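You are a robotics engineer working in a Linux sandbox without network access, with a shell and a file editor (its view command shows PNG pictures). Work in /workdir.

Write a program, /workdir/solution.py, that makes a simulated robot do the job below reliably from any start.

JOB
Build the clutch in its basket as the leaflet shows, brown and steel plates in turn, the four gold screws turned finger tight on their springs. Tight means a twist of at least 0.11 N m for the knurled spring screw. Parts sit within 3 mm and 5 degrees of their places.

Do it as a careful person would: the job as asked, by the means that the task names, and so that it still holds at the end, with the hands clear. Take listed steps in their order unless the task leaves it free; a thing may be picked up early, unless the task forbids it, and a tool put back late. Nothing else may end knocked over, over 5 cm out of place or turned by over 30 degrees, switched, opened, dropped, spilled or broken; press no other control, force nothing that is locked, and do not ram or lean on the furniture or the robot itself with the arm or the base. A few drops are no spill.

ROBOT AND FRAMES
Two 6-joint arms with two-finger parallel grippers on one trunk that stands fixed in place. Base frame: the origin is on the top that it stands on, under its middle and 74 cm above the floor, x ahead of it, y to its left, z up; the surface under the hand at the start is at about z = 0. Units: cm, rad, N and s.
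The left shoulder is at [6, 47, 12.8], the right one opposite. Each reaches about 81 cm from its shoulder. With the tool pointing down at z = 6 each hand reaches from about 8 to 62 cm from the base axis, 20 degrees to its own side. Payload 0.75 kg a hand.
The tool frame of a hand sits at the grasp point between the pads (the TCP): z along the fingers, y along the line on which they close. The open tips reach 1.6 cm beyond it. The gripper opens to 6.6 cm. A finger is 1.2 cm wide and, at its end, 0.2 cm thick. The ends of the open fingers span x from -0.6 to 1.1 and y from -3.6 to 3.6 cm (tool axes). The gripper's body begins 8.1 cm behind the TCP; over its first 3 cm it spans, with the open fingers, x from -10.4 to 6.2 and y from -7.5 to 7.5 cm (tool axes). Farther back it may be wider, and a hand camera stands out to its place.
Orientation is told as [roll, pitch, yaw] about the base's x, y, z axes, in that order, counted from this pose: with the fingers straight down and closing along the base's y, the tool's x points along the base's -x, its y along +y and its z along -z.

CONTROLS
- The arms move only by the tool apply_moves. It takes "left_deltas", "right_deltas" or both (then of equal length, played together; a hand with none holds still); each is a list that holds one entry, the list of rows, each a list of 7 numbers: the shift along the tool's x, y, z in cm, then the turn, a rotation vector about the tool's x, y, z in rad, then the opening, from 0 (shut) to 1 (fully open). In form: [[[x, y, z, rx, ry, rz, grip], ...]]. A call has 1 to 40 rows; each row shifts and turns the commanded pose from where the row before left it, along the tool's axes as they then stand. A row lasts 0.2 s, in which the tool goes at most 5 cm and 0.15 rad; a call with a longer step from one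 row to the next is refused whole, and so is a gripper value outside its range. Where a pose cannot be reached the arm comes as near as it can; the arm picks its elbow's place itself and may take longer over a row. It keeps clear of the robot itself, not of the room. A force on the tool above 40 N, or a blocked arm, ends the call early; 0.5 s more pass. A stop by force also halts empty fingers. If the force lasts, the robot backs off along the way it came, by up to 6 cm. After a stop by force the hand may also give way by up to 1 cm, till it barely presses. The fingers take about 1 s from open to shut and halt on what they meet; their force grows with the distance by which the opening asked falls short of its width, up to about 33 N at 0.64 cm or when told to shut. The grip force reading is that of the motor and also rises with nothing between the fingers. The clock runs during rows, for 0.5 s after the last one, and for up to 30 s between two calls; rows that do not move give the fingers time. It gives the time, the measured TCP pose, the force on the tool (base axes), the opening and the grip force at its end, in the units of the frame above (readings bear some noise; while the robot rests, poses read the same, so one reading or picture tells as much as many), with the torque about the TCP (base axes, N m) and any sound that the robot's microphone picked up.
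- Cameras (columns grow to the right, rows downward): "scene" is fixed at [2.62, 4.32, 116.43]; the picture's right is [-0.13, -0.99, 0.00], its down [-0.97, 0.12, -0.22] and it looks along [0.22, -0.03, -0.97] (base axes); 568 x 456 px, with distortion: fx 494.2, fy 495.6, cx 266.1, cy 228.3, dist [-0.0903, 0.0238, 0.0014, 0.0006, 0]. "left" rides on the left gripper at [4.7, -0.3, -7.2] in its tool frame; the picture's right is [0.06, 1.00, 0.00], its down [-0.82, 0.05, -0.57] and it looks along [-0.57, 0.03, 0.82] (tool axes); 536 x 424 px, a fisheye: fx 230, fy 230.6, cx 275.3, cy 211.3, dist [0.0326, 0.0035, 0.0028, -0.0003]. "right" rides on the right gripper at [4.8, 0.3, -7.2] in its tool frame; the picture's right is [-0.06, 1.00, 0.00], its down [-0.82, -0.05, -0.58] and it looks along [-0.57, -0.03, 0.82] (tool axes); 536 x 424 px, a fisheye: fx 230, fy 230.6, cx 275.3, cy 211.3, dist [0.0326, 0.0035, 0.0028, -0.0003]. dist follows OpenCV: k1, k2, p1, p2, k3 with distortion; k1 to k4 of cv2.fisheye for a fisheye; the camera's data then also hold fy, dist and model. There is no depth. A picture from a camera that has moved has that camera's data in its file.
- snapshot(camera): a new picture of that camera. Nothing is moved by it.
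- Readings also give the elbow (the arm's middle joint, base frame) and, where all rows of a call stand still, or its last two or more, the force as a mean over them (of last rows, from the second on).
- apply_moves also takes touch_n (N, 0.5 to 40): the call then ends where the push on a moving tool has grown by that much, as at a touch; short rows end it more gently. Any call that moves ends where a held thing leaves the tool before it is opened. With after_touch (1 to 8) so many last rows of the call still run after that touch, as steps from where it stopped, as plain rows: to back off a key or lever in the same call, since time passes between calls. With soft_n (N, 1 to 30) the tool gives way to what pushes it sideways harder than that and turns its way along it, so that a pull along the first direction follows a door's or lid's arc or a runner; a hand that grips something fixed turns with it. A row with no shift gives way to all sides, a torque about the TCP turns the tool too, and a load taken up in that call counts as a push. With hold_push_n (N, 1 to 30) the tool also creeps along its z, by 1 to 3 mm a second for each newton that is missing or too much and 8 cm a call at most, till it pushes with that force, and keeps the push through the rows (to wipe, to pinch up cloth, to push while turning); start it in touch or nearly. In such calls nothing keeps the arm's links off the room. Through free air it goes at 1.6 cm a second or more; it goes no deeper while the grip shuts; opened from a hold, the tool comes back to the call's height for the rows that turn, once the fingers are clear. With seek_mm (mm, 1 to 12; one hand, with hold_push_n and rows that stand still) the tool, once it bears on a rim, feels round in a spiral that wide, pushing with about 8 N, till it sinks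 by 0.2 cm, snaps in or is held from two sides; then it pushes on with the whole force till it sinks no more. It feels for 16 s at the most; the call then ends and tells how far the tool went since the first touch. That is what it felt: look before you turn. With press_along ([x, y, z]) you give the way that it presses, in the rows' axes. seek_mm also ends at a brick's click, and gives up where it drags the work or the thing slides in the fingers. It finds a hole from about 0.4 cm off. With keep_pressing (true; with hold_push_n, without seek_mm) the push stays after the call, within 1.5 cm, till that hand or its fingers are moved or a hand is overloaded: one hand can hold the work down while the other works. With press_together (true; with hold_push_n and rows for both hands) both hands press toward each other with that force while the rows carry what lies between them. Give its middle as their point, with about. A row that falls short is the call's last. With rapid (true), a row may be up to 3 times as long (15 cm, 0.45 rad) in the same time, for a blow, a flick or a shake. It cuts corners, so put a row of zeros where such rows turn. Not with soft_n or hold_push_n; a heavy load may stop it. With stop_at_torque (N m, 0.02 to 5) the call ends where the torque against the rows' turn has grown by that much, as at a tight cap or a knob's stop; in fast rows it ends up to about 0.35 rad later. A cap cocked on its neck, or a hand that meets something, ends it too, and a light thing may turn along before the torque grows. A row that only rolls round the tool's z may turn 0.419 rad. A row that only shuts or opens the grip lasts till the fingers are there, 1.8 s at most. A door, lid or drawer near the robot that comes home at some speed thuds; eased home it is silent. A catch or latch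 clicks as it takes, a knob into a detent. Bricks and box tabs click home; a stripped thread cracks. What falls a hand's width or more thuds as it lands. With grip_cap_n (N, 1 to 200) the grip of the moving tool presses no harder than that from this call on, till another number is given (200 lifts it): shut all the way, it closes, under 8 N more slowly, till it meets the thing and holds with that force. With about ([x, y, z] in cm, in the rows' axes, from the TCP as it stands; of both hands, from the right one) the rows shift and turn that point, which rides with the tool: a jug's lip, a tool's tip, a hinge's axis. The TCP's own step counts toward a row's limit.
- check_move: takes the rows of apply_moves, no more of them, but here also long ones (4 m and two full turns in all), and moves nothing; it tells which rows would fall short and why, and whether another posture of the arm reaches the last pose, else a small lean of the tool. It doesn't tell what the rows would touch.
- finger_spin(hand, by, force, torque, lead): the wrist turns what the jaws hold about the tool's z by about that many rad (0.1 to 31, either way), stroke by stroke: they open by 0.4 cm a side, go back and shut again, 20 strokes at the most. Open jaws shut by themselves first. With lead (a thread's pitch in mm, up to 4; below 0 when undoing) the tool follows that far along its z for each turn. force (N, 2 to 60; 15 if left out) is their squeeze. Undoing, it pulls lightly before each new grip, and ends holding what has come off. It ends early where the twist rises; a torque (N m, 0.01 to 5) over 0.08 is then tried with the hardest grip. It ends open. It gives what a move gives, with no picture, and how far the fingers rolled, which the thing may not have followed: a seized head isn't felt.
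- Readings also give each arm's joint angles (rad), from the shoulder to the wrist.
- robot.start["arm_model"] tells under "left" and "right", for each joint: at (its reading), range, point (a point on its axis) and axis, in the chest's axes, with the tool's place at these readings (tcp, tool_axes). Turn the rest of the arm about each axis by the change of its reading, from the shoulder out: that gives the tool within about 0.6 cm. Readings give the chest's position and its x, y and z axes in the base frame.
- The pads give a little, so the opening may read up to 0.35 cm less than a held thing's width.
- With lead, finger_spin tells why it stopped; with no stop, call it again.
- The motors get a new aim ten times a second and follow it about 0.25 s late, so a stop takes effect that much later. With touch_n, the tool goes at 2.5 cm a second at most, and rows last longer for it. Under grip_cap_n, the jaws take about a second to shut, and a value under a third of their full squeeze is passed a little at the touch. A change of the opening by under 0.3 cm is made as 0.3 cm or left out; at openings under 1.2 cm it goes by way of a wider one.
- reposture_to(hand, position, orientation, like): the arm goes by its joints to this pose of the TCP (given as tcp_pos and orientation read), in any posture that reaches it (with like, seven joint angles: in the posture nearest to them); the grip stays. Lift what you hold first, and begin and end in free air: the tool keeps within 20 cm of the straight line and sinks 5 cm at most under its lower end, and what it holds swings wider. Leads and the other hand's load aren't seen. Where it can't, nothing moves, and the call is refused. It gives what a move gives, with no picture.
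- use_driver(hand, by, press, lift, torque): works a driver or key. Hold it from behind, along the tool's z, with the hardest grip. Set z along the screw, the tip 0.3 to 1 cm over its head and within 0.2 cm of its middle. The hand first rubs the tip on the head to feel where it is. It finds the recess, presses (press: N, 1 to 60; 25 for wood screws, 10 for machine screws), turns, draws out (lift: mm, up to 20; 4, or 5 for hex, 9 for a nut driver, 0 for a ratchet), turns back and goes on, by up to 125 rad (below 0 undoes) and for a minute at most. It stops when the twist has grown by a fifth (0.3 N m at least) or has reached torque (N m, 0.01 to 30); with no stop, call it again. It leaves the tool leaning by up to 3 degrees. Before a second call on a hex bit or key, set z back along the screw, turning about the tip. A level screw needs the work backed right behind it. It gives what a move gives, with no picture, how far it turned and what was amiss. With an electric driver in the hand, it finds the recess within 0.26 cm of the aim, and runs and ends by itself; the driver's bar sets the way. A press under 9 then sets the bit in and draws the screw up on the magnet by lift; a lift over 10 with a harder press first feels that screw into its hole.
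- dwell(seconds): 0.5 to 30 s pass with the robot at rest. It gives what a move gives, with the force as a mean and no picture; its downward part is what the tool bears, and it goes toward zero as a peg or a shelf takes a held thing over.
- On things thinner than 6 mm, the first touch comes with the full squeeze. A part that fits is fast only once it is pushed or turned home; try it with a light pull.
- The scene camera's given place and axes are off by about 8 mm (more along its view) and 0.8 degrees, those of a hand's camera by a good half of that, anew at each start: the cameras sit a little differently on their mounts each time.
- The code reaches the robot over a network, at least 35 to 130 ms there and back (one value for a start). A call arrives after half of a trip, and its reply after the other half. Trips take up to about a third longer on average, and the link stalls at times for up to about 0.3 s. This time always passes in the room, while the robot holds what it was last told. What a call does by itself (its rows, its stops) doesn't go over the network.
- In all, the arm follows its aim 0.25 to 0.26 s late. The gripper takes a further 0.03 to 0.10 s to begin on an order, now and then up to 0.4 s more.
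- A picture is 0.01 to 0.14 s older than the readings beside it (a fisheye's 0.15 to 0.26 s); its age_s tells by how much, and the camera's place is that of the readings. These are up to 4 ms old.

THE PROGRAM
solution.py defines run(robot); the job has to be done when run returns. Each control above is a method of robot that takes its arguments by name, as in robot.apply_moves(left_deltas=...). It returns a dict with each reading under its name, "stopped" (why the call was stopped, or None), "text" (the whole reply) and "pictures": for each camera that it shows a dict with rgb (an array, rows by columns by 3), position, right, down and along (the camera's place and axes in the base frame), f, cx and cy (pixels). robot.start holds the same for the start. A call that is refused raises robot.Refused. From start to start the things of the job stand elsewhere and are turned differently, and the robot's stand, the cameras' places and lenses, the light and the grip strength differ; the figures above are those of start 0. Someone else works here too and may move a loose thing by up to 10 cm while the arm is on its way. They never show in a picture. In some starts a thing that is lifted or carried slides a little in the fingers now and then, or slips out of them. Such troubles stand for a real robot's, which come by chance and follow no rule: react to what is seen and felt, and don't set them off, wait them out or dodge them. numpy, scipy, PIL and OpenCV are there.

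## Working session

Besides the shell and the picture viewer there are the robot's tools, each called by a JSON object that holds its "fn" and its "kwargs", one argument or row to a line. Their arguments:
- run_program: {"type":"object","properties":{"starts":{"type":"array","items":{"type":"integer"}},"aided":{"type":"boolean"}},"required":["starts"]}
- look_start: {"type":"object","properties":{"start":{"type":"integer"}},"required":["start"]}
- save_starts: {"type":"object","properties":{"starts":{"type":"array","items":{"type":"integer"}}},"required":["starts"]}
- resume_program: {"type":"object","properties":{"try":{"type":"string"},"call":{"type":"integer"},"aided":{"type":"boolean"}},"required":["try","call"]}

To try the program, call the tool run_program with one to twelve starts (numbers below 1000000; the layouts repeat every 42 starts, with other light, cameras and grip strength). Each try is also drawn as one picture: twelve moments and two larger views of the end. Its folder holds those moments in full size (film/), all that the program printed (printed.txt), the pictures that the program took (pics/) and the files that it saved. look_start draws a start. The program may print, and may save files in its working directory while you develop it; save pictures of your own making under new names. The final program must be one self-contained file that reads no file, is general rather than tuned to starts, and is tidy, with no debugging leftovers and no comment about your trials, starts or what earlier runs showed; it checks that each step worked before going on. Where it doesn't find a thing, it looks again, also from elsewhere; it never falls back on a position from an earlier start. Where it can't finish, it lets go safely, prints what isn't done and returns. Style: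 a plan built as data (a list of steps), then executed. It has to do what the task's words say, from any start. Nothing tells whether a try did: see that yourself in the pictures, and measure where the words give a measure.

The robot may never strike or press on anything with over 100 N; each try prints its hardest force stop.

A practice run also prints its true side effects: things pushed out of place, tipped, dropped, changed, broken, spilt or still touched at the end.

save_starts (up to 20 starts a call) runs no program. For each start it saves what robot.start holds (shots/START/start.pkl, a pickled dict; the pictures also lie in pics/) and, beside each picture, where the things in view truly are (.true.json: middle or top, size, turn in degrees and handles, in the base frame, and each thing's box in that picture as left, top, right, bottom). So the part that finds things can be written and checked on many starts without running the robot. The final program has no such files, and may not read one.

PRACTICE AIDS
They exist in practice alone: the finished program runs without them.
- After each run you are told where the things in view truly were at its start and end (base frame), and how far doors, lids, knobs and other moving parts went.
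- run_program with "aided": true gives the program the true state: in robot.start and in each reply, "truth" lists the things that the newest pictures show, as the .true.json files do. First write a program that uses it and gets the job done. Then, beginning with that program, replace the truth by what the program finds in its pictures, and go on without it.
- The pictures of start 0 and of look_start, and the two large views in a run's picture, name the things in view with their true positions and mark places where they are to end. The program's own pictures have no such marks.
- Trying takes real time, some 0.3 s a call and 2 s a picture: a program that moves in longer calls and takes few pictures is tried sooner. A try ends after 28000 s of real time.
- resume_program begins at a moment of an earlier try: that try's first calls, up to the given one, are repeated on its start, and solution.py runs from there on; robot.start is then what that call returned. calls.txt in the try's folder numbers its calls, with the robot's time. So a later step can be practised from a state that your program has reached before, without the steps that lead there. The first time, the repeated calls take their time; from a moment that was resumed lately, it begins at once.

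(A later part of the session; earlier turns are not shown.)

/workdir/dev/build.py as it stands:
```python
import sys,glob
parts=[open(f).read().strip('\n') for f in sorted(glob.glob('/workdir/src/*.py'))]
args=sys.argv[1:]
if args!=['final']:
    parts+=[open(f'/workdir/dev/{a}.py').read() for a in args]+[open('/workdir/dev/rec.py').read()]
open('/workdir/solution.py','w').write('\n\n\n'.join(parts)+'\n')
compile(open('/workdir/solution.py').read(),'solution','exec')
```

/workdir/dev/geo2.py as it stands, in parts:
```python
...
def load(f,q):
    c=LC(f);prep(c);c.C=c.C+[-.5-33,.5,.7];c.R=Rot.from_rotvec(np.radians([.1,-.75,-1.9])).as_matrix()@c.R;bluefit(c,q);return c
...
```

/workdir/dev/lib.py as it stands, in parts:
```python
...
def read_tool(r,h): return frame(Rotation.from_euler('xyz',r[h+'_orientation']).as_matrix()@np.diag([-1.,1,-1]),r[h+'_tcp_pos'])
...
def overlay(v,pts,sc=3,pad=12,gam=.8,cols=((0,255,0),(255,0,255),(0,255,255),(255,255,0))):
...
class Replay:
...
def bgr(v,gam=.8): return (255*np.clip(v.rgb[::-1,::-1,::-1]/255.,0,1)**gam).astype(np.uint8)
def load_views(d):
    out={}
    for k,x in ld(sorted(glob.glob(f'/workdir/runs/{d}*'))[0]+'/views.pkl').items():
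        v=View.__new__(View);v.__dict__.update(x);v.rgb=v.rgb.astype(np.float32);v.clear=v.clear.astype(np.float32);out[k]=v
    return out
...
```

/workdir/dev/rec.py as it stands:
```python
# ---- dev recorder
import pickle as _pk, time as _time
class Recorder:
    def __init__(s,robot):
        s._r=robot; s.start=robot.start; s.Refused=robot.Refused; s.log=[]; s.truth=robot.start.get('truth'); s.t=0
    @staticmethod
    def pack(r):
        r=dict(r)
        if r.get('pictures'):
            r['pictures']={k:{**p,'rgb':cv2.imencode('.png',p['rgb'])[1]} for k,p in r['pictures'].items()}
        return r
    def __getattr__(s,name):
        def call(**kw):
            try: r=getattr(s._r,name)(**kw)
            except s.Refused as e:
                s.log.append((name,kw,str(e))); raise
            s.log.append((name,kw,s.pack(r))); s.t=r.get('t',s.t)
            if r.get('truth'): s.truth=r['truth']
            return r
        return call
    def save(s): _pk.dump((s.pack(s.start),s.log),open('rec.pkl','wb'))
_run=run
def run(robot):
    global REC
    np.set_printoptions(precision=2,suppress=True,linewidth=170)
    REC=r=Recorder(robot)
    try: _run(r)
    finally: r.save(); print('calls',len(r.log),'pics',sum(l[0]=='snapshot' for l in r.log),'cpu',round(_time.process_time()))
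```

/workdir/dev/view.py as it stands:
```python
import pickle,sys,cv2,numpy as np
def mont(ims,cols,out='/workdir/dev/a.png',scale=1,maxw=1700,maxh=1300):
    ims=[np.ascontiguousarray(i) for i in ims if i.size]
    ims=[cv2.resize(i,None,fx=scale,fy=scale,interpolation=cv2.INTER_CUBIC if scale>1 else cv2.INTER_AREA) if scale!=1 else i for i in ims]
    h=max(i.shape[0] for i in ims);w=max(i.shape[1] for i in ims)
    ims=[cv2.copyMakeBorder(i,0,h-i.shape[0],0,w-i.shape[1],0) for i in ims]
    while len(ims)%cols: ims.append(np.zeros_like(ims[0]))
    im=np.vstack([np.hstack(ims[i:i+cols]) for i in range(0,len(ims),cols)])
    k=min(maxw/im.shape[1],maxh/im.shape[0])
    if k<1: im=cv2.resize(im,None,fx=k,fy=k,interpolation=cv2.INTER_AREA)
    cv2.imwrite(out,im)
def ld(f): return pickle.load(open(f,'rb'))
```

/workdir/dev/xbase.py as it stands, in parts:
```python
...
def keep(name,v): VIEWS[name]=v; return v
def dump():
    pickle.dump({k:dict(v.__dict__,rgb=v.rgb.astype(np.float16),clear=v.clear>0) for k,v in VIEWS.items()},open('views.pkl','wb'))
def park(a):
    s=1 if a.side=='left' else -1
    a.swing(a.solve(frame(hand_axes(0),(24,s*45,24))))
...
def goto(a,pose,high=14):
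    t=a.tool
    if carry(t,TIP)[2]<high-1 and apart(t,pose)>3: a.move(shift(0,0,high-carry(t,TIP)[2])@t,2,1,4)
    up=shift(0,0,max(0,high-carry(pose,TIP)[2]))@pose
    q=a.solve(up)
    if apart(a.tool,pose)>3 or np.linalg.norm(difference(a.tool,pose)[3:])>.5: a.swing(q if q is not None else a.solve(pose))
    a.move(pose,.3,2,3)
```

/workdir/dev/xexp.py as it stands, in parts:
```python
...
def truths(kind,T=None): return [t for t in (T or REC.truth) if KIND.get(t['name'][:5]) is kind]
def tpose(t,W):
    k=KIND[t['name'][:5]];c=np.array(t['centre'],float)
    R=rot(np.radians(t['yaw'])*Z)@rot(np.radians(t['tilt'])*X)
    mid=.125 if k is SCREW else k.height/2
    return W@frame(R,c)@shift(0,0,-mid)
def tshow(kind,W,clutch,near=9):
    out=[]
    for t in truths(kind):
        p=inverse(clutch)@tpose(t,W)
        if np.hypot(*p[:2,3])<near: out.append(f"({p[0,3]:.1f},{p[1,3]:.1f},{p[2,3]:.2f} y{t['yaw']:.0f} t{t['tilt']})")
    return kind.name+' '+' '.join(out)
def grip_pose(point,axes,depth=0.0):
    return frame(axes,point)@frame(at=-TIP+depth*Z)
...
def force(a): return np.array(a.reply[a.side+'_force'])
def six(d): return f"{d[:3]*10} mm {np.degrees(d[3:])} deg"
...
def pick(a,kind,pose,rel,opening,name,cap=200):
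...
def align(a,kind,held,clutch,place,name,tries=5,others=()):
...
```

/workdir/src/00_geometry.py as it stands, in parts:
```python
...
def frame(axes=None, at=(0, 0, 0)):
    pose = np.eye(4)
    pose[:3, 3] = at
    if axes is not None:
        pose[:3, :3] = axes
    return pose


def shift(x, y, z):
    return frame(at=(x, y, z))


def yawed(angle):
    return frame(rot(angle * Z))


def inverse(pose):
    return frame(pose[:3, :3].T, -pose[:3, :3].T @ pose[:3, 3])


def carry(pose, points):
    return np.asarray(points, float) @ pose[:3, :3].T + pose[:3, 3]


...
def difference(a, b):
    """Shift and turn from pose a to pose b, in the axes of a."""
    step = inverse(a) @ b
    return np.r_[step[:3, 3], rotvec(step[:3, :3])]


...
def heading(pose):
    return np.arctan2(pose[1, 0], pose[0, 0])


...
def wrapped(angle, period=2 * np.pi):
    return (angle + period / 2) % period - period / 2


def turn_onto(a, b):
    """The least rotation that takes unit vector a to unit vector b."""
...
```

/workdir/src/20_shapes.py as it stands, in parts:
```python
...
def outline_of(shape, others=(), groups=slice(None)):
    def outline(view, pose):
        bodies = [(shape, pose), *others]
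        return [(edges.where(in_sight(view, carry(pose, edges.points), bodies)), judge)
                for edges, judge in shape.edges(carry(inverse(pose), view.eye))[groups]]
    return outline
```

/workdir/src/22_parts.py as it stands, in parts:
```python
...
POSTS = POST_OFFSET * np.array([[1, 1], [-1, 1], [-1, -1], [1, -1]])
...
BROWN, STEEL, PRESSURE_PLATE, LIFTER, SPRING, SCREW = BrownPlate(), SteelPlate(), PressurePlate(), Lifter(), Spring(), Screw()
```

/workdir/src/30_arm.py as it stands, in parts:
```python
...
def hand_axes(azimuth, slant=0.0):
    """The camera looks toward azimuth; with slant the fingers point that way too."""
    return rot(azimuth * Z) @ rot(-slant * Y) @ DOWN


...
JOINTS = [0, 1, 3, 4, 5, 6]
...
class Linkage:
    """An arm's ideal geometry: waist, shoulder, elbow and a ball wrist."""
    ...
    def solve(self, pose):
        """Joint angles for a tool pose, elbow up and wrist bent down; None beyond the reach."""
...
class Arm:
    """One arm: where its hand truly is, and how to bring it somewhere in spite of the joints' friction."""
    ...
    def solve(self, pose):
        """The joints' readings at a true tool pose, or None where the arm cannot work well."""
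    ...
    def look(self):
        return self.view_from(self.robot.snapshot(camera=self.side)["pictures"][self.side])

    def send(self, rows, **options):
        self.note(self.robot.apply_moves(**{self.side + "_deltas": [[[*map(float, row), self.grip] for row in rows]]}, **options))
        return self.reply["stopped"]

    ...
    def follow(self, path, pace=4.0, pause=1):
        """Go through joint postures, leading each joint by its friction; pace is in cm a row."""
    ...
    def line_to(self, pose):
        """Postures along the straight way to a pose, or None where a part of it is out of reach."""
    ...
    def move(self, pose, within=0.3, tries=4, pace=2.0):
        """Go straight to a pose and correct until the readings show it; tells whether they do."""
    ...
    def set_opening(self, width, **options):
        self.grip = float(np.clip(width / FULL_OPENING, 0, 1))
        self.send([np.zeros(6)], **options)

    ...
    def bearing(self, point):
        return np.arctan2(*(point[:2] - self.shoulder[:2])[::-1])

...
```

```bash
cd /workdir/dev && sed -n '1p;22,48p' ../runs/010_start0/printed.txt | cut -c1-170; python -c "
from lib import *
V=load_views('010');ims=[]
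for k in ('ring0_pre','ring0_held','ring0d_al0','ring1_held','ring1d_al0','ring1_end','ring2_end','ring3_end','ring4_end'):
    ims.append(bgr(V[k]))
mont(ims,3)
"
```

```text
/workdir/runs/010_start0 True
clutch [33.35 -0.16  0.  ] 0.21160543625470948
ring0 found [ 2.25 -0.2  -0.98] mm [-0.06 -0.03  0.14] deg 0.86
 at [0.18 0.22 0.42] mm [ 0.15 -0.01 -0.43] deg
 width 1.87 33.1
 held [ 0.14 -0.14  0.71] mm [-0.32 -0.44 -0.03] deg 0.8 85 spread [0.07 0.09 0.13] [0.22 0.27 0.09]
 align [-0.13  0.56  3.01] mm [ 0.12 -0.02 -0.05] deg 0.79 0.96 224 clutch [ 0.04 -0.33 -1.54]
 down [-0.12 -0.38 -0.93] mm [0.08 0.15 0.06] deg [-5.7  7.8 -3.8]
 align [-0.81  0.18 -1.47] mm [0.25 0.7  0.34] deg 0.92 0.95 215 clutch [ 0.73 -0.3  -0.81]
  brown plate (-0.1,-0.0,6.35 y-90 t1)
 END brown plate (0.0,0.0,4.65 y-90 t0)
ring1 found [-0.15  1.38 -1.26] mm [ 0.17 -0.36  0.37] deg 0.92
 at [-0.95  0.27 -0.56] mm [-0.    0.03 -0.06] deg
 width 1.05 32.9
 held [0.1  1.18 0.58] mm [ 1.64 -0.35  0.67] deg 0.87 67 spread [0.12 0.08 0.33] [0.59 0.31 0.2 ]
 align [-1.24 -2.47  0.09] mm [-0.46  0.69 -0.36] deg 0.7 0.89 213 clutch [0.4  1.02 0.36]
 align [-1.22  1.46  0.65] mm [-0.32 -0.54  0.59] deg 0.83 0.92 228 clutch [ 0.44  0.93 -0.5 ]
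 align [-0.85 -0.16 -0.86] mm [ 0.09  0.06 -0.03] deg 0.88 0.93 228 clutch [ 0.7   0.61 -0.39]
 align [-1.41 -0.    1.26] mm [-0.58  0.49  0.04] deg 0.89 0.93 228 clutch [ 0.9   0.75 -0.47]
 align [ 1.05 -0.13 -0.64] mm [ 0.02 -0.06  0.15] deg 0.79 0.9 217 clutch [ 0.37  1.   -0.48]
 down [2.12 0.31 5.19] mm [ 0.23 -0.54  0.03] deg [ -4.1 -11.4   4.7]
 align [1.44 0.83 5.35] mm [ 0.54 -0.44  0.22] deg 0.73 0.93 220 clutch [ 1.15  0.43 -0.48]
  steel plate (0.1,0.1,7.00 y-90 t0)
 END steel plate (0.0,0.0,4.90 y-90 t0)
ring2 found [ 3.46  0.87 -0.03] mm [0.02 0.25 0.25] deg 0.86
 at [ 0.98 -0.17 -1.83] mm [ 0.22 -0.11 -0.03] deg
 width 1.87 32.7
 held [-1.    0.71 -0.86] mm [-0.63  0.25 -0.52] deg 0.83 86 spread [0.07 0.09 0.17] [0.23 0.31 0.1 ]
```

View /workdir/dev/a.png

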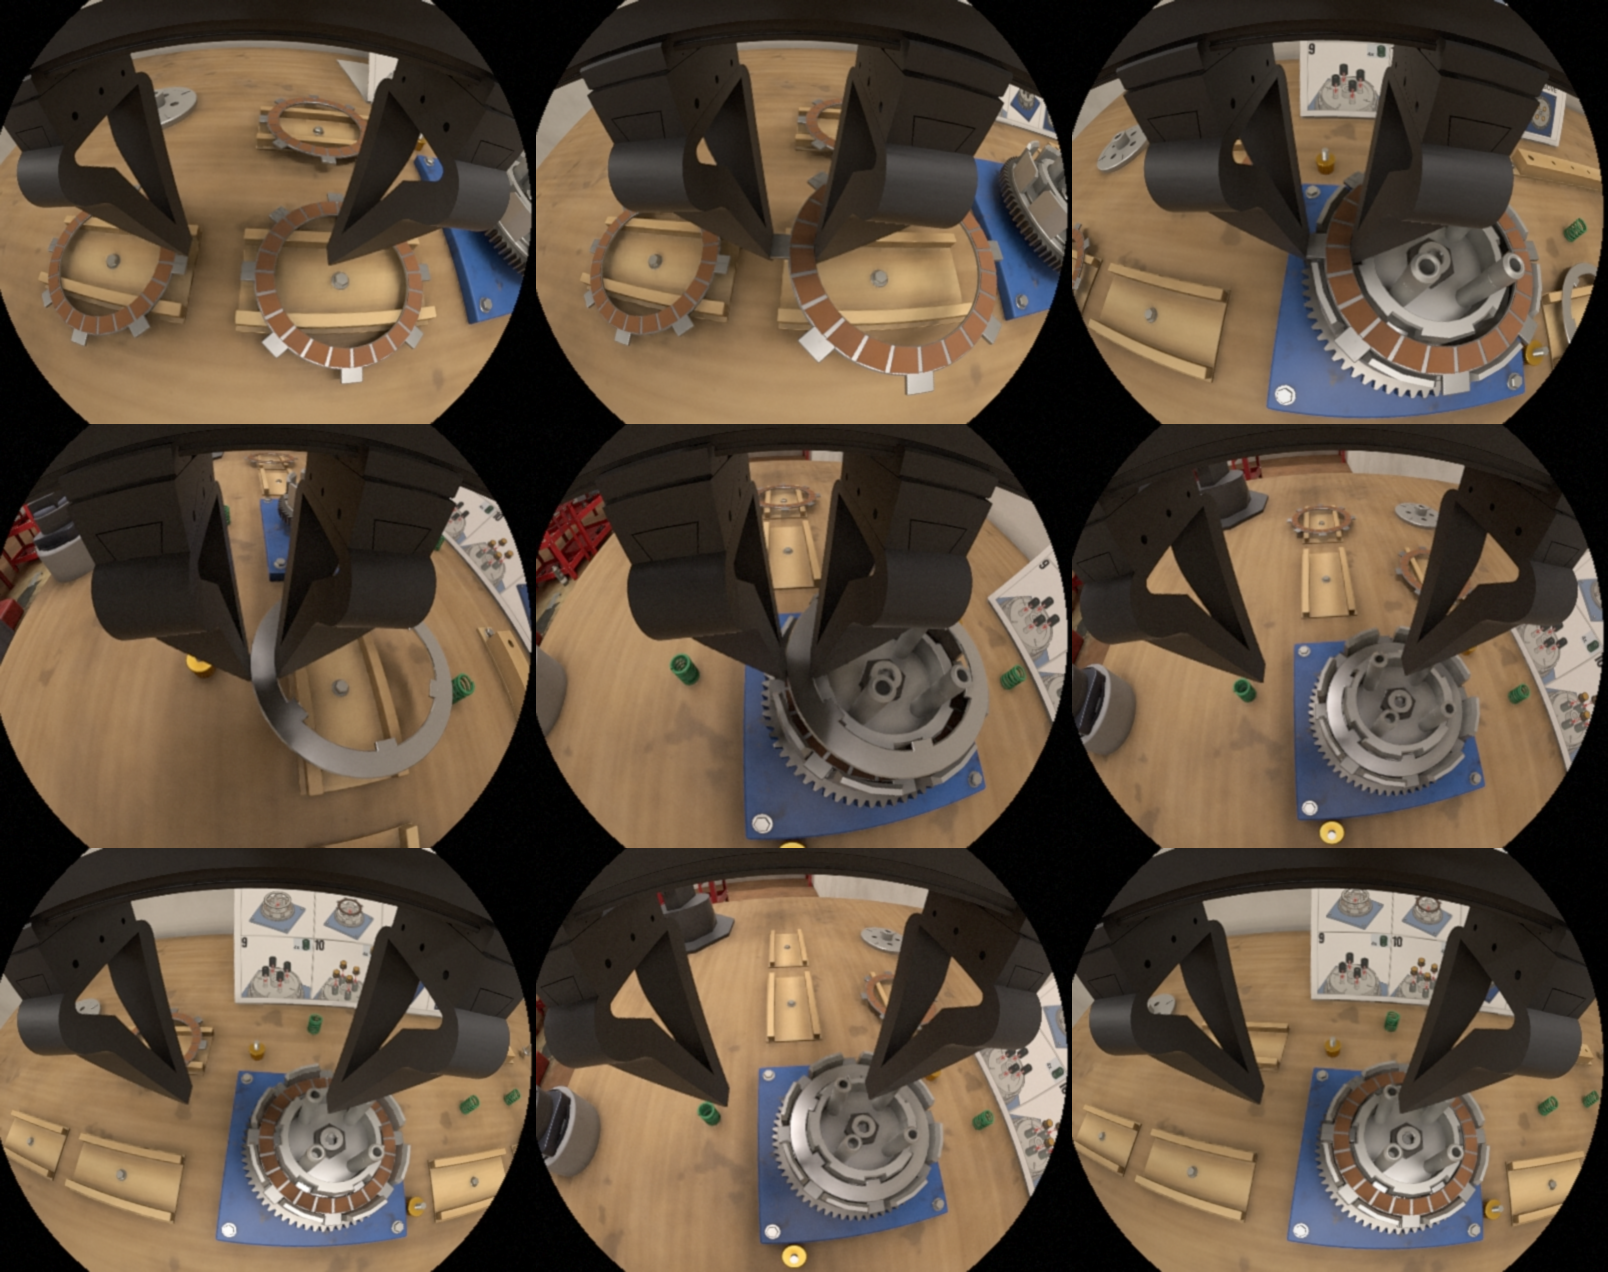

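```bash
cd /workdir && tail -3 runs/010_start0/calls.txt | cut -c1-200; head -3 runs/010_start0/calls.txt | cut -c1-200; cat >> dev/xbase.py <<'EOF'
class _P(pickle.Pickler):
    def persistent_id(s,o):
        if type(o).__name__ in('Recorder','Replay'): return ('robot',)
        if isinstance(o,type) and globals().get(o.__name__) is o and o.__module__==Arm.__module__: return ('g',o.__name__)
        if isinstance(o,Shape):
            for k,v in globals().items():
                if v is o: return ('g',k)
def save_state(name,obj):
    with open(name,'wb') as f: _P(f).dump(obj)
def load_state(name,robot):
    class U(pickle.Unpickler):
        def persistent_load(s,p): return robot if p[0]=='robot' else globals()[p[1]]
    return U(open(name,'rb')).load()
EOF
cd dev && cat > t.py <<'EOF'
from lib import *
import io,contextlib
exec(open('xbase.py').read());exec(open('xexp.py').read())
src=open('x3.py').read().replace("        park(a)\n","        park(a)\n    return arms,clutch,W,T0\n");exec(src)
REC=r=Replay('010')
with contextlib.redirect_stdout(io.StringIO()): st=body(r)
print(r.i);save_state('/workdir/runs/010_start0/end.pkl',st)
EOF
python t.py
cat > x4.py <<'EOF'
def run(robot):
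    try: body(robot)
    finally: dump()
def descend(a,pose,pace=.3):
    f0=force(a);a.follow(a.line_to(pose),pace,2);print(' down',six(difference(pose,a.tool)),force(a)-f0)
def seek(a,mm=4,push=8,**kw):
    t0=a.tool;a.send([np.zeros(6)]*3,hold_push_n=push,seek_mm=mm,**kw);a.aim=a.angles+a.sag
    print(' seek',six(difference(t0,a.tool)),a.reply['stopped'],'|',a.reply['text'][:420].replace('\n',' '))
def upright(p): return frame(turn_onto(p[:3,2],Z)@p[:3,:3],p[:3,3])
def body(robot):
    arms,clutch,W,T0=load_state('/workdir/runs/010_start0/end.pkl',robot);L,R=arms['left'],arms['right']
    a=R;kind=LIFTER;pose=tpose(truths(kind,T0)[0],W);pose=shift(*pose[:3,3])
    rel=grip_pose((0,0,2.45),hand_axes(np.pi/2))
    held=pick(a,kind,pose,rel,3.2,'lifter')
    goto(a,clutch@shift(0,0,7.5)@inverse(held),13)
    held,c=align(a,kind,held,clutch,shift(0,0,6.2),'lifter')
    descend(a,c@shift(0,0,4.9)@inverse(held));align(a,kind,held,clutch,shift(0,0,4.9),'lifterd',1);print(' ',tshow(kind,W,clutch))
    a.set_opening(a.opening+.7);a.send([np.zeros(6)]*2)
    a.move(shift(0,0,6)@a.tool,1,1,1.5);a.set_opening(6.6);keep('lifter_end',a.look());print(' END',tshow(kind,W,clutch));park(a)
    a=L;kind=PRESSURE_PLATE;pose=tpose(truths(kind,T0)[0],W);pose=pose@yawed(wrapped(heading(pose),np.pi/2)-heading(pose))
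    rel=grip_pose((0,0,1.4),hand_axes(0))
    held=pick(a,kind,pose,rel,4.4,'press')
    goto(a,clutch@shift(0,0,10)@inverse(held),12)
    held,c=align(a,kind,held,clutch,shift(0,0,9.5),'press')
    descend(a,c@shift(0,0,8.3)@inverse(held));align(a,kind,held,clutch,shift(0,0,8.3),'pressd',1);print(' ',tshow(kind,W,clutch))
    descend(a,c@shift(0,0,6.3)@inverse(held));align(a,kind,held,clutch,shift(0,0,6.3),'presse',1);print(' ',tshow(kind,W,clutch))
    a.set_opening(a.opening+.7);a.send([np.zeros(6)]*2)
    a.move(shift(0,0,5)@a.tool,1,1,1.5);a.set_opening(6.6);keep('press_end',a.look());print(' END',tshow(kind,W,clutch));park(a)
    kind=SPRING
    for n,t in enumerate(sorted(truths(kind,T0),key=lambda t:t['centre'][1])):
        a=R if n<2 else L
        pose=shift(*tpose(t,W)[:3,3]);post=POSTS[[3,2,0,1][n]];name=f'spring{n}'
        rel=grip_pose((0,0,1.4),hand_axes(a.bearing(pose[:3,3])))
        held=pick(a,kind,pose,rel,3.4,name,15)
        az=np.arctan2(*-post[::-1]);az=a.bearing(clutch[:3,3])+wrapped(az-a.bearing(clutch[:3,3]),np.pi)
        tool=clutch@shift(*post,10)@yawed(az-a.bearing(pose[:3,3]))@inverse(held);turn=yawed(az-a.bearing(pose[:3,3]))
        goto(a,tool,12)
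        held,c=align(a,kind,held,clutch,shift(*post,9.5)@turn,name,3)
        descend(a,c@shift(*post,7.6)@turn@inverse(held));align(a,kind,held,clutch,shift(*post,7.6)@turn,name+'d',1);print(' ',tshow(kind,W,clutch))
        a.set_opening(a.opening+.7);a.send([np.zeros(6)]*2)
        a.move(shift(0,0,3)@a.tool,1,1,1.5);a.set_opening(6.6);keep(name+'_end',a.look());print(' END',tshow(kind,W,clutch))
        if n%2: park(a)
    save_state('end.pkl',(arms,clutch,W,T0))
EOF
python build.py xbase xexp x4
```

```text
234 313.4 s apply_moves
235 313.5 s snapshot
236 317.7 s apply_moves
1 2.5 s apply_moves
2 4.3 s apply_moves
3 6.2 s apply_moves
236
```

{"fn": "resume_program", "kwargs": {
  "try": "010_start0",
  "call": 236,
  "aided": true
}}

```text
start 0: the program crashed; ended at 361 s after 38 calls; force stops 0; side effects: none; picture: runs/011_start0/film.png
truly, at the start (base frame, cm): brown friction plate middle [28.5, 19.0, 1.5], turned -90.0 degrees; steel clutch plate middle [28.5, -19.0, 1.4], turned -90.0 degrees; brown friction plate middle [28.5, 35.0, 1.5], turned -90.0 degrees; steel clutch plate middle [28.5, -35.0, 1.4], turned -90.0 degrees; brown friction plate middle [44.5, 19.0, 1.5], turned -90.0 degrees; clutch lifter middle [48.3, -44.7, 1.7], turned -32.0 degrees; pressure plate middle [49.6, 39.3, 1.3], turned -138.0 degrees; green clutch spring middle [38.8, -31.9, 1.2], turned 77.0 degrees; green clutch spring middle [49.1, -0.3, 1.2], turned -78.0 degrees; green clutch spring middle [19.7, 3.3, 1.2], turned -141.0 degrees; green clutch spring middle [37.9, -20.7, 1.2], turned 1.0 degrees; knurled spring screw middle [44.5, 6.7, 1.2], turned 86.0 degrees; knurled spring screw middle [19.4, -16.8, 1.2], turned 103.0 degrees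; knurled spring screw middle [27.2, -42.6, 1.2], turned 59.0 degrees; knurled spring screw middle [27.2, -9.6, 1.2], turned 61.0 degrees; leaflet middle [63.9, -9.9, 13.3], turned -88.0 degrees
truly, at the end (base frame, cm): brown friction plate middle [33.0, 0.0, 4.8], turned -90.0 degrees; steel clutch plate middle [33.0, 0.0, 5.0], turned -90.0 degrees; brown friction plate middle [33.0, 0.0, 5.3], turned -90.0 degrees; steel clutch plate middle [33.0, 0.0, 5.5], turned -90.0 degrees; brown friction plate middle [33.0, 0.0, 5.8], turned -90.0 degrees; clutch lifter middle [33.0, 0.0, 6.3], turned -34.0 degrees; pressure plate middle [49.6, 39.3, 1.3], turned -138.0 degrees; green clutch spring middle [38.8, -31.9, 1.2], turned 77.0 degrees; green clutch spring middle [49.1, -0.3, 1.2], turned -78.0 degrees; green clutch spring middle [19.7, 3.3, 1.2], turned -141.0 degrees; green clutch spring middle [37.9, -20.7, 1.2], turned 1.0 degrees; knurled spring screw middle [44.5, 6.7, 1.2], turned 86.0 degrees; knurled spring screw middle [19.4, -16.8, 1.2], turned 103.0 degrees; knurled spring screw middle [27.2, -9.6, 1.2], turned 61.0 degrees; leaflet middle [63.9, -9.9, 13.3], turned -88.0 degrees
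lifter found [-2.04 -0.12 -1.4 ] mm [1.25 0.06 0.  ] deg 0.93
 at [-0.2   0.27 -0.21] mm [-0.06 -0.15  0.07] deg
 width 1.05 32.8
 held [0.42 2.1  0.  ] mm [ 3.83 -0.15 -0.  ] deg 0.67 43 spread [0.34 0.29 0.87] [0.8  0.99 2.29]
 align [ 0.18 -0.87 11.49] mm [ 0.53  0.03 -0.24] deg 0.77 0.81 312 clutch [-0.08  0.42 -0.45]
 align [-1.73  0.56 -3.21] mm [-0.18 -0.15  0.12] deg 0.81 0.82 295 clutch [-0.24  0.43 -0.15]
 align [-1.8  -2.49  0.02] mm [-1.06  0.47 -0.02] deg 0.77 0.83 295 clutch [ 0.65  0.13 -0.27]
 align [ 0.6  -1.21  1.14] mm [-0.09 -0.22 -0.11] deg 0.74 0.82 301 clutch [ 0.49  0.6  -0.09]
 align [ 0.61  0.35 -1.31] mm [ 0.31 -0.38  0.12] deg 0.81 0.82 298 clutch [0.88 0.66 0.54]
 down [-0.68  0.4  -2.73] mm [ 0.03 -0.26  0.24] deg [-10.4 -19.2   1.1]
 align [-0.17  1.78  3.66] mm [ 0.56 -0.04 -0.24] deg 0.81 0.8 287 clutch [ 0.51 -0.01 -0.22]
  lifter (0.1,0.0,5.50 y-32 t4)
calls 38 pics 8 cpu 1
Traceback (most recent call last):
  File "solution.py", line 1035, in run
    try: _run(r)
         ~~~~^^^
  File "solution.py", line 964, in run
    try: body(robot)
         ~~~~^^^^^^^
  File "solution.py", line 981, in body
    a.move(shift(0,0,6)@a.tool,1,1,1.5);a.set_opening(6.6);keep('lifter_end',a.look());print(' END',tshow(kind,W,clutch));park(a)
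    ~~~~~~^^^^^^^^^^^^^^^^^^^^^^^^^^^^^
  File "solution.py", line 759, in move
    raise Trouble(f"the {self.side} arm cannot reach a pose")
<run_path>.Trouble: the right arm cannot reach a pose
```

```bash
cd /workdir/dev && cat > t.py <<'EOF'
from lib import *
out,model=ld('../runs/009_start0/out.pkl')
r0=out[0][2];lk=Linkage(model['right'],frame(None,(0,0,12.8)))
np.set_printoptions(precision=1,suppress=True,linewidth=200)
u0=out[0][1];q0=np.array(r0['right_joint angles'])[JOINTS];p0=lk.solve(read_tool(r0,'right'))
print(u0,r0)
for tag in('ramp0','ramp1','ramp4'):
  print(tag)
  rows=[(u,r) for t,u,r in out if t==tag]
  j=int(tag[-1])
  print(' u ',np.array([(u-u0)[j]*1e3 for u,r in rows]).round().astype(int))
  for k in (0,1,2,3,4): print(' q',k,np.array([(np.array(r['right_joint angles'])[JOINTS]-q0)[k]*1e3 for u,r in rows]).round().astype(int))
  for k in range(3): print(' p',k,np.array([(r['right_tcp_pos'][k]-r0['right_tcp_pos'][k])*10 for u,r in rows]))
EOF
python t.py
```

```text
[ 1.1  0.5  1.2 -0.   1.5 -0.5] {'t': 7.9, 'right_tcp_pos': [30.14, -5.01, 13.73], 'right_orientation': [-0.002, 0.002, 1.564], 'right_force': [1.4, 0.4, 3.7], 'right_torque': [-0.02, 0.08, -0.06], 'right_grip_width': 6.6, 'right_gripper_force': 0.0, 'right_joint angles': [1.051, 0.459, 0.0, 1.223, -0.003, 1.461, -0.513], 'right_elbow': [15.29, -30.79, 37.1], "right joints allow a turn about the tool's z of": [3.491, -2.443]}
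ramp0
 u  [  0   2   3   5   6   8   9  11  12  14  15  17  18  20  18  17  15  14  12  11   9   8   6   5   3   2   0  -2  -3  -5  -6  -8  -9 -11  -9  -8  -6  -5  -3  -2]
 q 0 [ 0  1  1  3  3  5  5 10 12 15 15 15 17 19 19 19 19 19 19 19 19 19 17 15 14 14 10 10  8  8  7  1  1  0  0  0  0  0  0  0]
 q 1 [ 0  0  0  2  2  4  4  5  5  9  9  9  9  9  9  9  9  9  9  9  9  9  9  9 10 10 10 10 10 10 10 10 10 10 10 10 10 10 10 10]
 q 2 [0 0 2 2 2 2 2 2 2 2 2 2 2 2 2 2 2 2 2 2 0 0 0 0 0 0 2 2 2 2 2 2 2 2 2 2 2 2 2 4]
 q 3 [0 1 1 1 1 1 1 0 0 0 0 0 0 0 0 0 0 0 0 0 0 0 0 0 0 0 0 0 0 0 0 0 0 0 0 0 0 0 0 0]
 q 4 [ 0  2  3  3  3  3  3 10 10 10  5  5  5  5  5  5  5  5  5  9 10 10 10  5  3  3  3  3  3  3  5  5  3  7  7  7  3  3  3  3]
 p 0 [ 0.  -1.7 -1.8 -2.3 -2.5 -3.3 -3.4 -5.8 -6.1 -7.8 -7.4 -7.5 -7.8 -8.9 -9.  -9.  -9.1 -9.1 -9.1 -9.7 -9.6 -9.6 -8.5 -7.4 -6.  -5.9 -5.1 -5.1 -4.6 -3.9 -3.7 -1.9 -1.8 -1.1 -1.1 -1.1 -0.8 -0.8 -0.8
 -0.9]
 p 1 [ 0.   0.  -0.1  0.2  0.2  0.7  0.7  0.4  0.6  1.3  2.5  2.5  2.7  3.3  3.3  3.4  3.4  3.4  3.4  2.6  2.6  2.6  2.4  2.8  2.8  2.7  1.8  1.7  1.3  0.9  0.3 -0.5 -0.4 -1.6 -1.7 -1.8 -1.2 -1.3 -1.3
 -1.3]
 p 2 [ 0.  -0.3 -0.6 -1.2 -1.3 -1.6 -1.8 -2.8 -2.9 -4.2 -4.3 -4.3 -4.4 -4.4 -4.4 -4.5 -4.5 -4.6 -4.6 -4.7 -4.7 -4.7 -4.6 -4.5 -4.7 -4.8 -4.7 -4.8 -4.9 -5.1 -5.2 -4.9 -5.  -5.1 -5.1 -5.1 -5.2 -5.3 -5.3
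 -5.4]
ramp1
 u  [  2   4   6   8  10  12  14  16  18  20  22  24  26  28  26  24  22  20  18  16  14  12  10   8   6   4   2   0  -2  -4  -6  -8 -10 -12 -10  -8  -6  -4  -2   0]
 q 0 [0 0 0 0 0 0 0 0 0 1 1 1 1 1 1 1 1 1 1 1 1 1 1 1 1 1 1 1 1 1 1 1 1 1 1 1 1 1 1 1]
 q 1 [10 10 10 10 12 14 14 16 16 19 21 28 30 30 30 30 30 31 31 31 30 30 30 30 30 30 30 28 24 24 23 23 21 19 19 19 17 17 17 17]
 q 2 [6 7 7 7 7 7 7 7 7 7 7 7 7 6 6 6 6 4 4 4 4 4 4 4 4 4 4 4 4 4 4 4 4 2 2 2 2 2 4 4]
 q 3 [ 0  0  0  0  1  1  1  1  0 -2 -2  0  0  0  0  0  1  1  1  1  0  0  0  0  0  0  0  0  0  0  0  0  0  0  0  0  0  0  0  0]
 q 4 [ 0  0  2 -2  3  5  2  2  3  3  0  7  7  5  3  9  9  9  9  5  0  3 10 10  3  3  5  7  5  7  7  7 10 14 12  9  7  2  0  3]
 p 0 [-0.8 -0.9 -1.2 -0.9 -1.8 -2.3 -1.6 -1.7 -1.4 -1.4 -1.4 -2.2 -2.2 -1.9 -1.9 -2.3 -2.2 -2.2 -2.3 -1.9 -1.4 -1.8 -2.6 -2.6 -1.9 -1.9 -2.1 -2.3 -2.  -2.1 -2.2 -2.3 -2.7 -2.9 -2.7 -2.2 -2.1 -1.6 -1.5
 -1.9]
 p 1 [-1.1 -1.1 -1.6 -0.9 -1.8 -2.  -1.4 -1.4 -1.9 -1.7 -1.1 -2.2 -2.  -1.6 -1.6 -2.1 -2.  -1.8 -1.8 -1.2 -0.3 -0.8 -2.1 -2.  -0.7 -0.7 -1.  -1.5 -1.2 -1.3 -1.3 -1.4 -1.9 -2.2 -1.9 -1.2 -1.  -0.1  0.1
 -0.5]
 p 2 [ -6.2  -6.5  -6.5  -6.6  -7.8  -8.9  -8.8  -8.9  -9.8 -11.1 -11.8 -15.2 -15.7 -15.8 -15.9 -15.7 -15.7 -15.6 -15.6 -15.5 -15.8 -15.8 -15.5 -15.3 -15.3 -15.2 -14.9 -14.8 -12.8 -12.6 -11.7 -11.3 -11.
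  -9.7  -9.5  -9.4  -9.3  -9.   -9.   -9. ]
ramp4
 u  [ 2  3  5  6  8  9 11 12 14 15 17 18 20 21 20 18 17 15 14 12 11  9  8  6  5  3  2  0 -2 -3 -5 -6 -8 -9 -8 -6 -5 -3 -2  0]
 q 0 [3 3 3 3 3 3 3 3 3 3 3 3 3 3 3 3 3 3 3 3 3 3 3 3 3 3 3 3 3 3 3 3 3 3 3 3 3 5 5 5]
 q 1 [14 14 14 14 14 14 14 14 14 14 14 14 14 14 14 14 14 12 12 14 12 12 12 12 12 12 14 14 14 14 14 14 14 14 14 14 14 14 14 14]
 q 2 [0 0 0 2 2 2 2 4 4 4 6 6 6 6 6 6 6 6 6 4 4 4 4 4 4 2 2 0 0 0 0 0 0 0 0 0 0 0 0 0]
 q 3 [-2 -2 -2 -2 -2 -2 -2 -2 -2 -2 -2 -2 -2 -2 -2 -2 -2 -2 -2  1  1  1  0  0  0  0  0  0  0  0  0  0  0  0  0  0  0  0  0  0]
 q 4 [ 7  7  7  7  7 12 12 12 12 12 17 19 19 19 19 21 21 24 24 19 19 21 12 12 12 12 14 14 14  2  2  2  2  2  2  2  2  2  2  7]
 p 0 [-2.4 -2.5 -2.5 -2.6 -2.6 -3.2 -3.3 -3.3 -3.3 -3.3 -4.  -4.  -4.1 -4.1 -4.1 -4.5 -4.5 -4.7 -4.7 -4.6 -4.5 -4.6 -3.5 -3.5 -3.4 -3.4 -3.4 -3.3 -3.3 -1.9 -1.9 -1.9 -1.9 -1.9 -1.9 -1.9 -2.  -2.  -2.
 -2.8]
 p 1 [-0.6 -0.7 -0.8 -0.8 -0.9 -2.  -2.  -2.1 -2.1 -2.2 -3.3 -3.4 -3.5 -3.5 -3.6 -4.1 -4.1 -4.4 -4.4 -3.2 -3.1 -3.2 -1.8 -1.8 -1.8 -1.7 -1.6 -1.5 -1.4  0.7  0.7  0.7  0.7  0.8  0.8  0.8  0.8  0.8  0.8
 -0.2]
 p 2 [-6.9 -7.  -7.  -7.1 -7.4 -7.3 -7.3 -7.3 -7.3 -7.3 -7.6 -7.6 -7.6 -7.6 -7.6 -7.7 -7.6 -7.5 -7.4 -7.2 -7.1 -7.  -7.3 -7.3 -7.2 -6.5 -6.4 -6.3 -6.2 -6.4 -6.5 -6.4 -6.4 -6.4 -6.4 -6.3 -6.3 -6.4 -6.4
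 -6.2]
```

```bash
cd /workdir/dev && cat >> xexp.py <<'EOF'
def rise(a,h,pace=1.5):
    for back in np.arange(0,12,.5):
        b=a.bearing(a.tool[:3,3]);p=shift(-back*np.cos(b),-back*np.sin(b),h)@a.tool
        if a.solve(p) is not None: break
    if back:
        for hh in np.arange(h,0,-.5):
            u=shift(0,0,hh)@a.tool
            if a.solve(u) is not None: a.move(u,1,1,pace);break
    a.move(p,1,1,pace)
def descend(a,pose,pace=.3):
    f0=force(a);a.follow(a.line_to(pose),pace,2);print(' down',six(difference(pose,a.tool)),force(a)-f0)
def seek(a,mm=4,push=8,**kw):
    t0=a.tool;a.send([np.zeros(6)]*3,hold_push_n=push,seek_mm=mm,**kw);a.aim=a.angles+a.sag
    print(' seek',six(difference(t0,a.tool)),a.reply['stopped'],'|',a.reply['text'][:420].replace('\n',' '))
def release(a,by=.7): a.set_opening(a.opening+by);a.send([np.zeros(6)]*2)
EOF
sed -i 's/a.move(shift(0,0,\([0-9]\))@a.tool,1,1,1.5)/rise(a,\1)/' x4.py xexp.py && python - <<'EOF'
import re
s=open('/workdir/dev/x4.py').read()
s=s[:s.index('def descend')]+s[s.index('def body'):]
s=s.replace("rel=grip_pose((0,0,2.45),hand_axes(np.pi/2))","rel=grip_pose((0,0,2.45),hand_axes(np.pi/2,.14))")
s=s.replace("rel=grip_pose((0,0,1.4),hand_axes(0))","rel=grip_pose((0,0,1.4),hand_axes(-np.pi/2,.12))")
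s=s.replace("hand_axes(a.bearing(pose[:3,3])))","hand_axes(a.bearing(pose[:3,3]),.15))")
s=s.replace("descend(a,c@shift(0,0,4.9)@inverse(held));align(a,kind,held,clutch,shift(0,0,4.9)","descend(a,c@shift(0,0,5.2)@inverse(held));align(a,kind,held,clutch,shift(0,0,5.2)")
open('/workdir/dev/x4.py','w').write(s)
EOF
python build.py xbase xexp x4
```

```text
(no output)
```

{"fn": "resume_program", "kwargs": {
  "try": "010_start0",
  "call": 236,
  "aided": true
}}

```text
start 0: the program crashed; ended at 502 s after 150 calls; force stops 0; side effects: none; picture: runs/012_start0/film.png
truly, at the start (base frame, cm): brown friction plate middle [28.5, 19.0, 1.5], turned -90.0 degrees; steel clutch plate middle [28.5, -19.0, 1.4], turned -90.0 degrees; brown friction plate middle [28.5, 35.0, 1.5], turned -90.0 degrees; steel clutch plate middle [28.5, -35.0, 1.4], turned -90.0 degrees; brown friction plate middle [44.5, 19.0, 1.5], turned -90.0 degrees; clutch lifter middle [48.3, -44.7, 1.7], turned -32.0 degrees; pressure plate middle [49.6, 39.3, 1.3], turned -138.0 degrees; green clutch spring middle [38.8, -31.9, 1.2], turned 77.0 degrees; green clutch spring middle [49.1, -0.3, 1.2], turned -78.0 degrees; green clutch spring middle [19.7, 3.3, 1.2], turned -141.0 degrees; green clutch spring middle [37.9, -20.7, 1.2], turned 1.0 degrees; knurled spring screw middle [44.5, 6.7, 1.2], turned 86.0 degrees; knurled spring screw middle [19.4, -16.8, 1.2], turned 103.0 degrees; knurled spring screw middle [27.2, -42.6, 1.2], turned 59.0 degrees; knurled spring screw middle [27.2, -9.6, 1.2], turned 61.0 degrees; leaflet middle [63.9, -9.9, 13.3], turned -88.0 degrees
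truly, at the end (base frame, cm): brown friction plate middle [33.0, 0.0, 4.8], turned -90.0 degrees; brown friction plate middle [33.0, 0.0, 5.3], turned -90.0 degrees; brown friction plate middle [33.0, 0.0, 5.8], turned -90.0 degrees; clutch lifter middle [33.0, 0.0, 6.3], turned -33.0 degrees; pressure plate middle [33.0, 0.1, 7.3], turned 180.0 degrees; green clutch spring middle [34.9, -1.8, 8.1], turned -171.0 degrees; green clutch spring middle [49.1, -0.3, 1.2], turned -78.0 degrees; green clutch spring middle [19.7, 3.3, 1.2], turned -141.0 degrees; green clutch spring middle [31.0, -1.8, 8.1], turned -7.0 degrees; knurled spring screw middle [44.5, 6.7, 1.2], turned 86.0 degrees; knurled spring screw middle [19.4, -16.8, 1.2], turned 103.0 degrees; knurled spring screw middle [27.2, -42.6, 1.2], turned 59.0 degrees; knurled spring screw middle [27.2, -9.6, 1.2], turned 61.0 degrees
2.29]
 align [0.91 0.17 1.83] mm [ 0.58 -0.75  0.3 ] deg 0.93 0.72 265 clutch [0.27 0.67 0.49]
 align [ 2.61 -1.41  2.51] mm [-0.32 -1.18  0.14] deg 0.93 0.68 271 clutch [ 1.01 -0.36  0.24]
 align [-0.73 -0.04  0.35] mm [-0.02  0.39 -0.02] deg 0.93 0.73 252 clutch [ 0.08  0.84 -0.1 ]
 down [-0.65 -0.03 -2.16] mm [0.21 0.02 0.29] deg [ -6.9 -11.    1.2]
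 align [0.91 0.11 1.93] mm [-0.02 -0.44 -0.29] deg 0.96 0.69 244 clutch [0.08 0.33 0.06]
  spring (1.9,-2.0,7.80 y-171 t3)
 END spring (1.9,-1.8,6.90 y-171 t0)
spring1 found [ 0.93  0.4  -3.15] mm [-0.11 -0.05  0.  ] deg 0.82
 at [-0.09  0.47 -0.76] mm [-0.08  0.02  0.01] deg
 width 1.68 12.6
 held [ 1.44  1.18 -0.72] mm [ 0.82 -1.96 -0.  ] deg 0.97 32 spread [0.27 0.23 0.59] [0.74 0.58 2.29]
 align [0.74 0.6  5.27] mm [ 0.19 -0.27 -0.14] deg 0.88 0.65 284 clutch [ 0.24  0.24 -0.04]
 align [0.42 0.33 0.41] mm [ 0.06 -0.21 -0.06] deg 0.97 0.68 268 clutch [0.05 0.72 0.51]
 down [-2.27  0.83 -6.72] mm [-0.44 -0.65  0.15] deg [-4.4 -7.4 10.1]
 align [0.51 2.73 8.29] mm [ 1.09 -0.73  0.01] deg 0.8 0.65 245 clutch [1.09 0.04 0.12]
  spring (1.9,-1.8,6.90 y-171 t0) (-2.2,-1.9,9.00 y8 t0)
 END spring (1.9,-1.8,6.90 y-171 t0) (-2.0,-1.8,6.90 y-7 t0)
calls 150 pics 31 cpu 2
Traceback (most recent call last):
  File "solution.py", line 1044, in run
    try: _run(r)
         ~~~~^^^
  File "solution.py", line 979, in run
    try: body(robot)
         ~~~~^^^^^^^
  File "solution.py", line 1005, in body
    held=pick(a,kind,pose,rel,3.4,name,15)
  File "solution.py", line 938, in pick
    goto(a,shift(0,0,3.5)@pose@rel,13)
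    ~~~~^^^^^^^^^^^^^^^^^^^^^^^^^^^^^^
  File "solution.py", line 895, in goto
    if apart(a.tool,pose)>3 or np.linalg.norm(difference(a.tool,pose)[3:])>.5: a.swing(q if q is not None else a.solve(pose))
                                                                               ~~~~~~~^^^^^^^^^^^^^^^^^^^^^^^^^^^^^^^^^^^^^^^
  File "solution.py", line 768, in swing
    self.follow([angles], 4.0, pause)
    ~~~~~~~~~~~^^^^^^^^^^^^^^^^^^^^^^
  File "solution.py", line 718, in follow
    lead = self.friction * np.sign(angles - last) * (np.abs(angles - last) > 0.55 * TICK)
                                   ~~~~~~~^~~~~~
TypeError: unsupported operand type(s) for -: 'NoneType' and 'float'
```

```bash
cd /workdir/dev && head -34 ../runs/012_start0/printed.txt | cut -c1-150; python -c "
from lib import *
V=load_views('012');ims=[]
for k,kind in (('lifter_held',LIFTER),('lifterd_al0',LIFTER),('lifter_end',0),('press_held',PRESSURE_PLATE),('pressd_al0',PRESSURE_PLATE),('press_end',0),('spring0_held',SPRING),('spring1d_al0',SPRING),('spring1_end',0)):
    v=V[k];P=[]
    if kind: P=[carry(v.fit,e.points) for e,_ in outline_of(kind)(v,v.fit)]
    ims.append(overlay(v,P,2,None)[330:800,236:836])
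mont(ims,3)
"
```

```text
lifter found [-1.12  0.63 -1.45] mm [1.47 0.05 0.  ] deg 0.84
 at [ 0.55 -0.48  0.55] mm [-0.1   0.04 -0.05] deg
 width 1.05 32.8
 held [-0.68 -0.26 -0.09] mm [0.12 0.02 0.  ] deg 0.74 47 spread [0.4  0.38 0.79] [0.83 1.23 2.29]
 align [-1.03 -0.7   9.99] mm [ 0.49  0.11 -0.26] deg 0.74 0.86 328 clutch [-0.13  0.65  0.  ]
 align [-1.24  0.5  -1.63] mm [-0.06  0.47  0.  ] deg 0.74 0.84 298 clutch [1.29 0.13 0.05]
 align [-0.97  2.11  1.49] mm [1.36 0.29 0.23] deg 0.74 0.83 306 clutch [0.19 0.9  0.85]
 align [-1.88  1.1   1.53] mm [ 0.3   0.36 -0.11] deg 0.8 0.84 308 clutch [0.81 0.45 0.22]
 align [0.46 0.97 0.74] mm [ 0.35  0.14 -0.15] deg 0.8 0.83 308 clutch [0.17 0.34 0.27]
 down [-0.83 -1.47 -2.36] mm [ 0.11 -0.27 -0.12] deg [-1.3 -2.2  1.9]
 align [1.   0.57 2.92] mm [ 0.34 -0.07  0.07] deg 0.72 0.85 279 clutch [0.72 0.29 0.49]
  lifter (0.1,-0.0,5.60 y-32 t2)
 END lifter (0.0,0.0,4.60 y-33 t0)
press found [ 1.47 -2.99 -0.71] mm [-0.01  0.11 -0.64] deg 0.86
 at [0.21 0.16 0.26] mm [-0.03 -0.1  -0.35] deg
 width 2.53 32.7
 held [-1.26 -0.77  0.46] mm [-0.28 -0.29  0.03] deg 0.8 107 spread [0.07 0.07 0.13] [0.2  0.21 0.29]
 align [0.32 2.29 5.53] mm [-0.52 -0.45  0.59] deg 0.79 0.94 80 clutch [-0.07  0.2  -0.43]
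 align [0.93 0.14 0.83] mm [0.27 0.04 0.09] deg 0.75 0.95 87 clutch [-0.83 -0.4  -0.95]
 align [-2.2   1.21 -0.68] mm [-0.09  0.23 -0.4 ] deg 0.83 0.96 82 clutch [-0.8   0.48 -1.11]
 align [-0.13 -0.41  0.51] mm [0.08 0.3  0.13] deg 0.76 0.95 86 clutch [-0.67  0.43 -1.69]
 down [-0.44  0.12  0.7 ] mm [-0.12 -0.02 -0.28] deg [ 5.4 -8.7 -1.2]
 align [ 0.03 -0.14 -0.98] mm [-0.02  0.01  0.2 ] deg 0.87 0.86 140 clutch [-0.61 -0.02 -1.32]
  pressure plate (0.0,-0.0,8.10 y-180 t1)
 down [-0.59 -0.1  -0.79] mm [-0.12 -0.16 -0.18] deg [-5.6  8.6  2. ]
 align [-0.28  0.04 -0.1 ] mm [-0.9  -0.02  0.28] deg 0.71 0.88 173 clutch [-0.48 -0.32 -0.44]
  pressure plate (0.0,0.1,6.20 y-180 t0)
 END pressure plate (0.0,0.1,6.00 y180 t0)
spring0 found [ 1.18  0.74 -3.1 ] mm [ 0.57 -0.45  0.  ] deg 0.86
 at [-0.66 -0.45 -0.62] mm [ 0.01 -0.12 -0.02] deg
 width 1.67 12.2
 held [ 1.67 -0.73  2.29] mm [ 0.51 -2.87  0.01] deg 0.96 28 spread [0.29 0.19 0.53] [0.82 0.59 2.29]
 align [0.91 0.17 1.83] mm [ 0.58 -0.75  0.3 ] deg 0.93 0.72 265 clutch [0.27 0.67 0.49]
 align [ 2.61 -1.41  2.51] mm [-0.32 -1.18  0.14] deg 0.93 0.68 271 clutch [ 1.01 -0.36  0.24]
```

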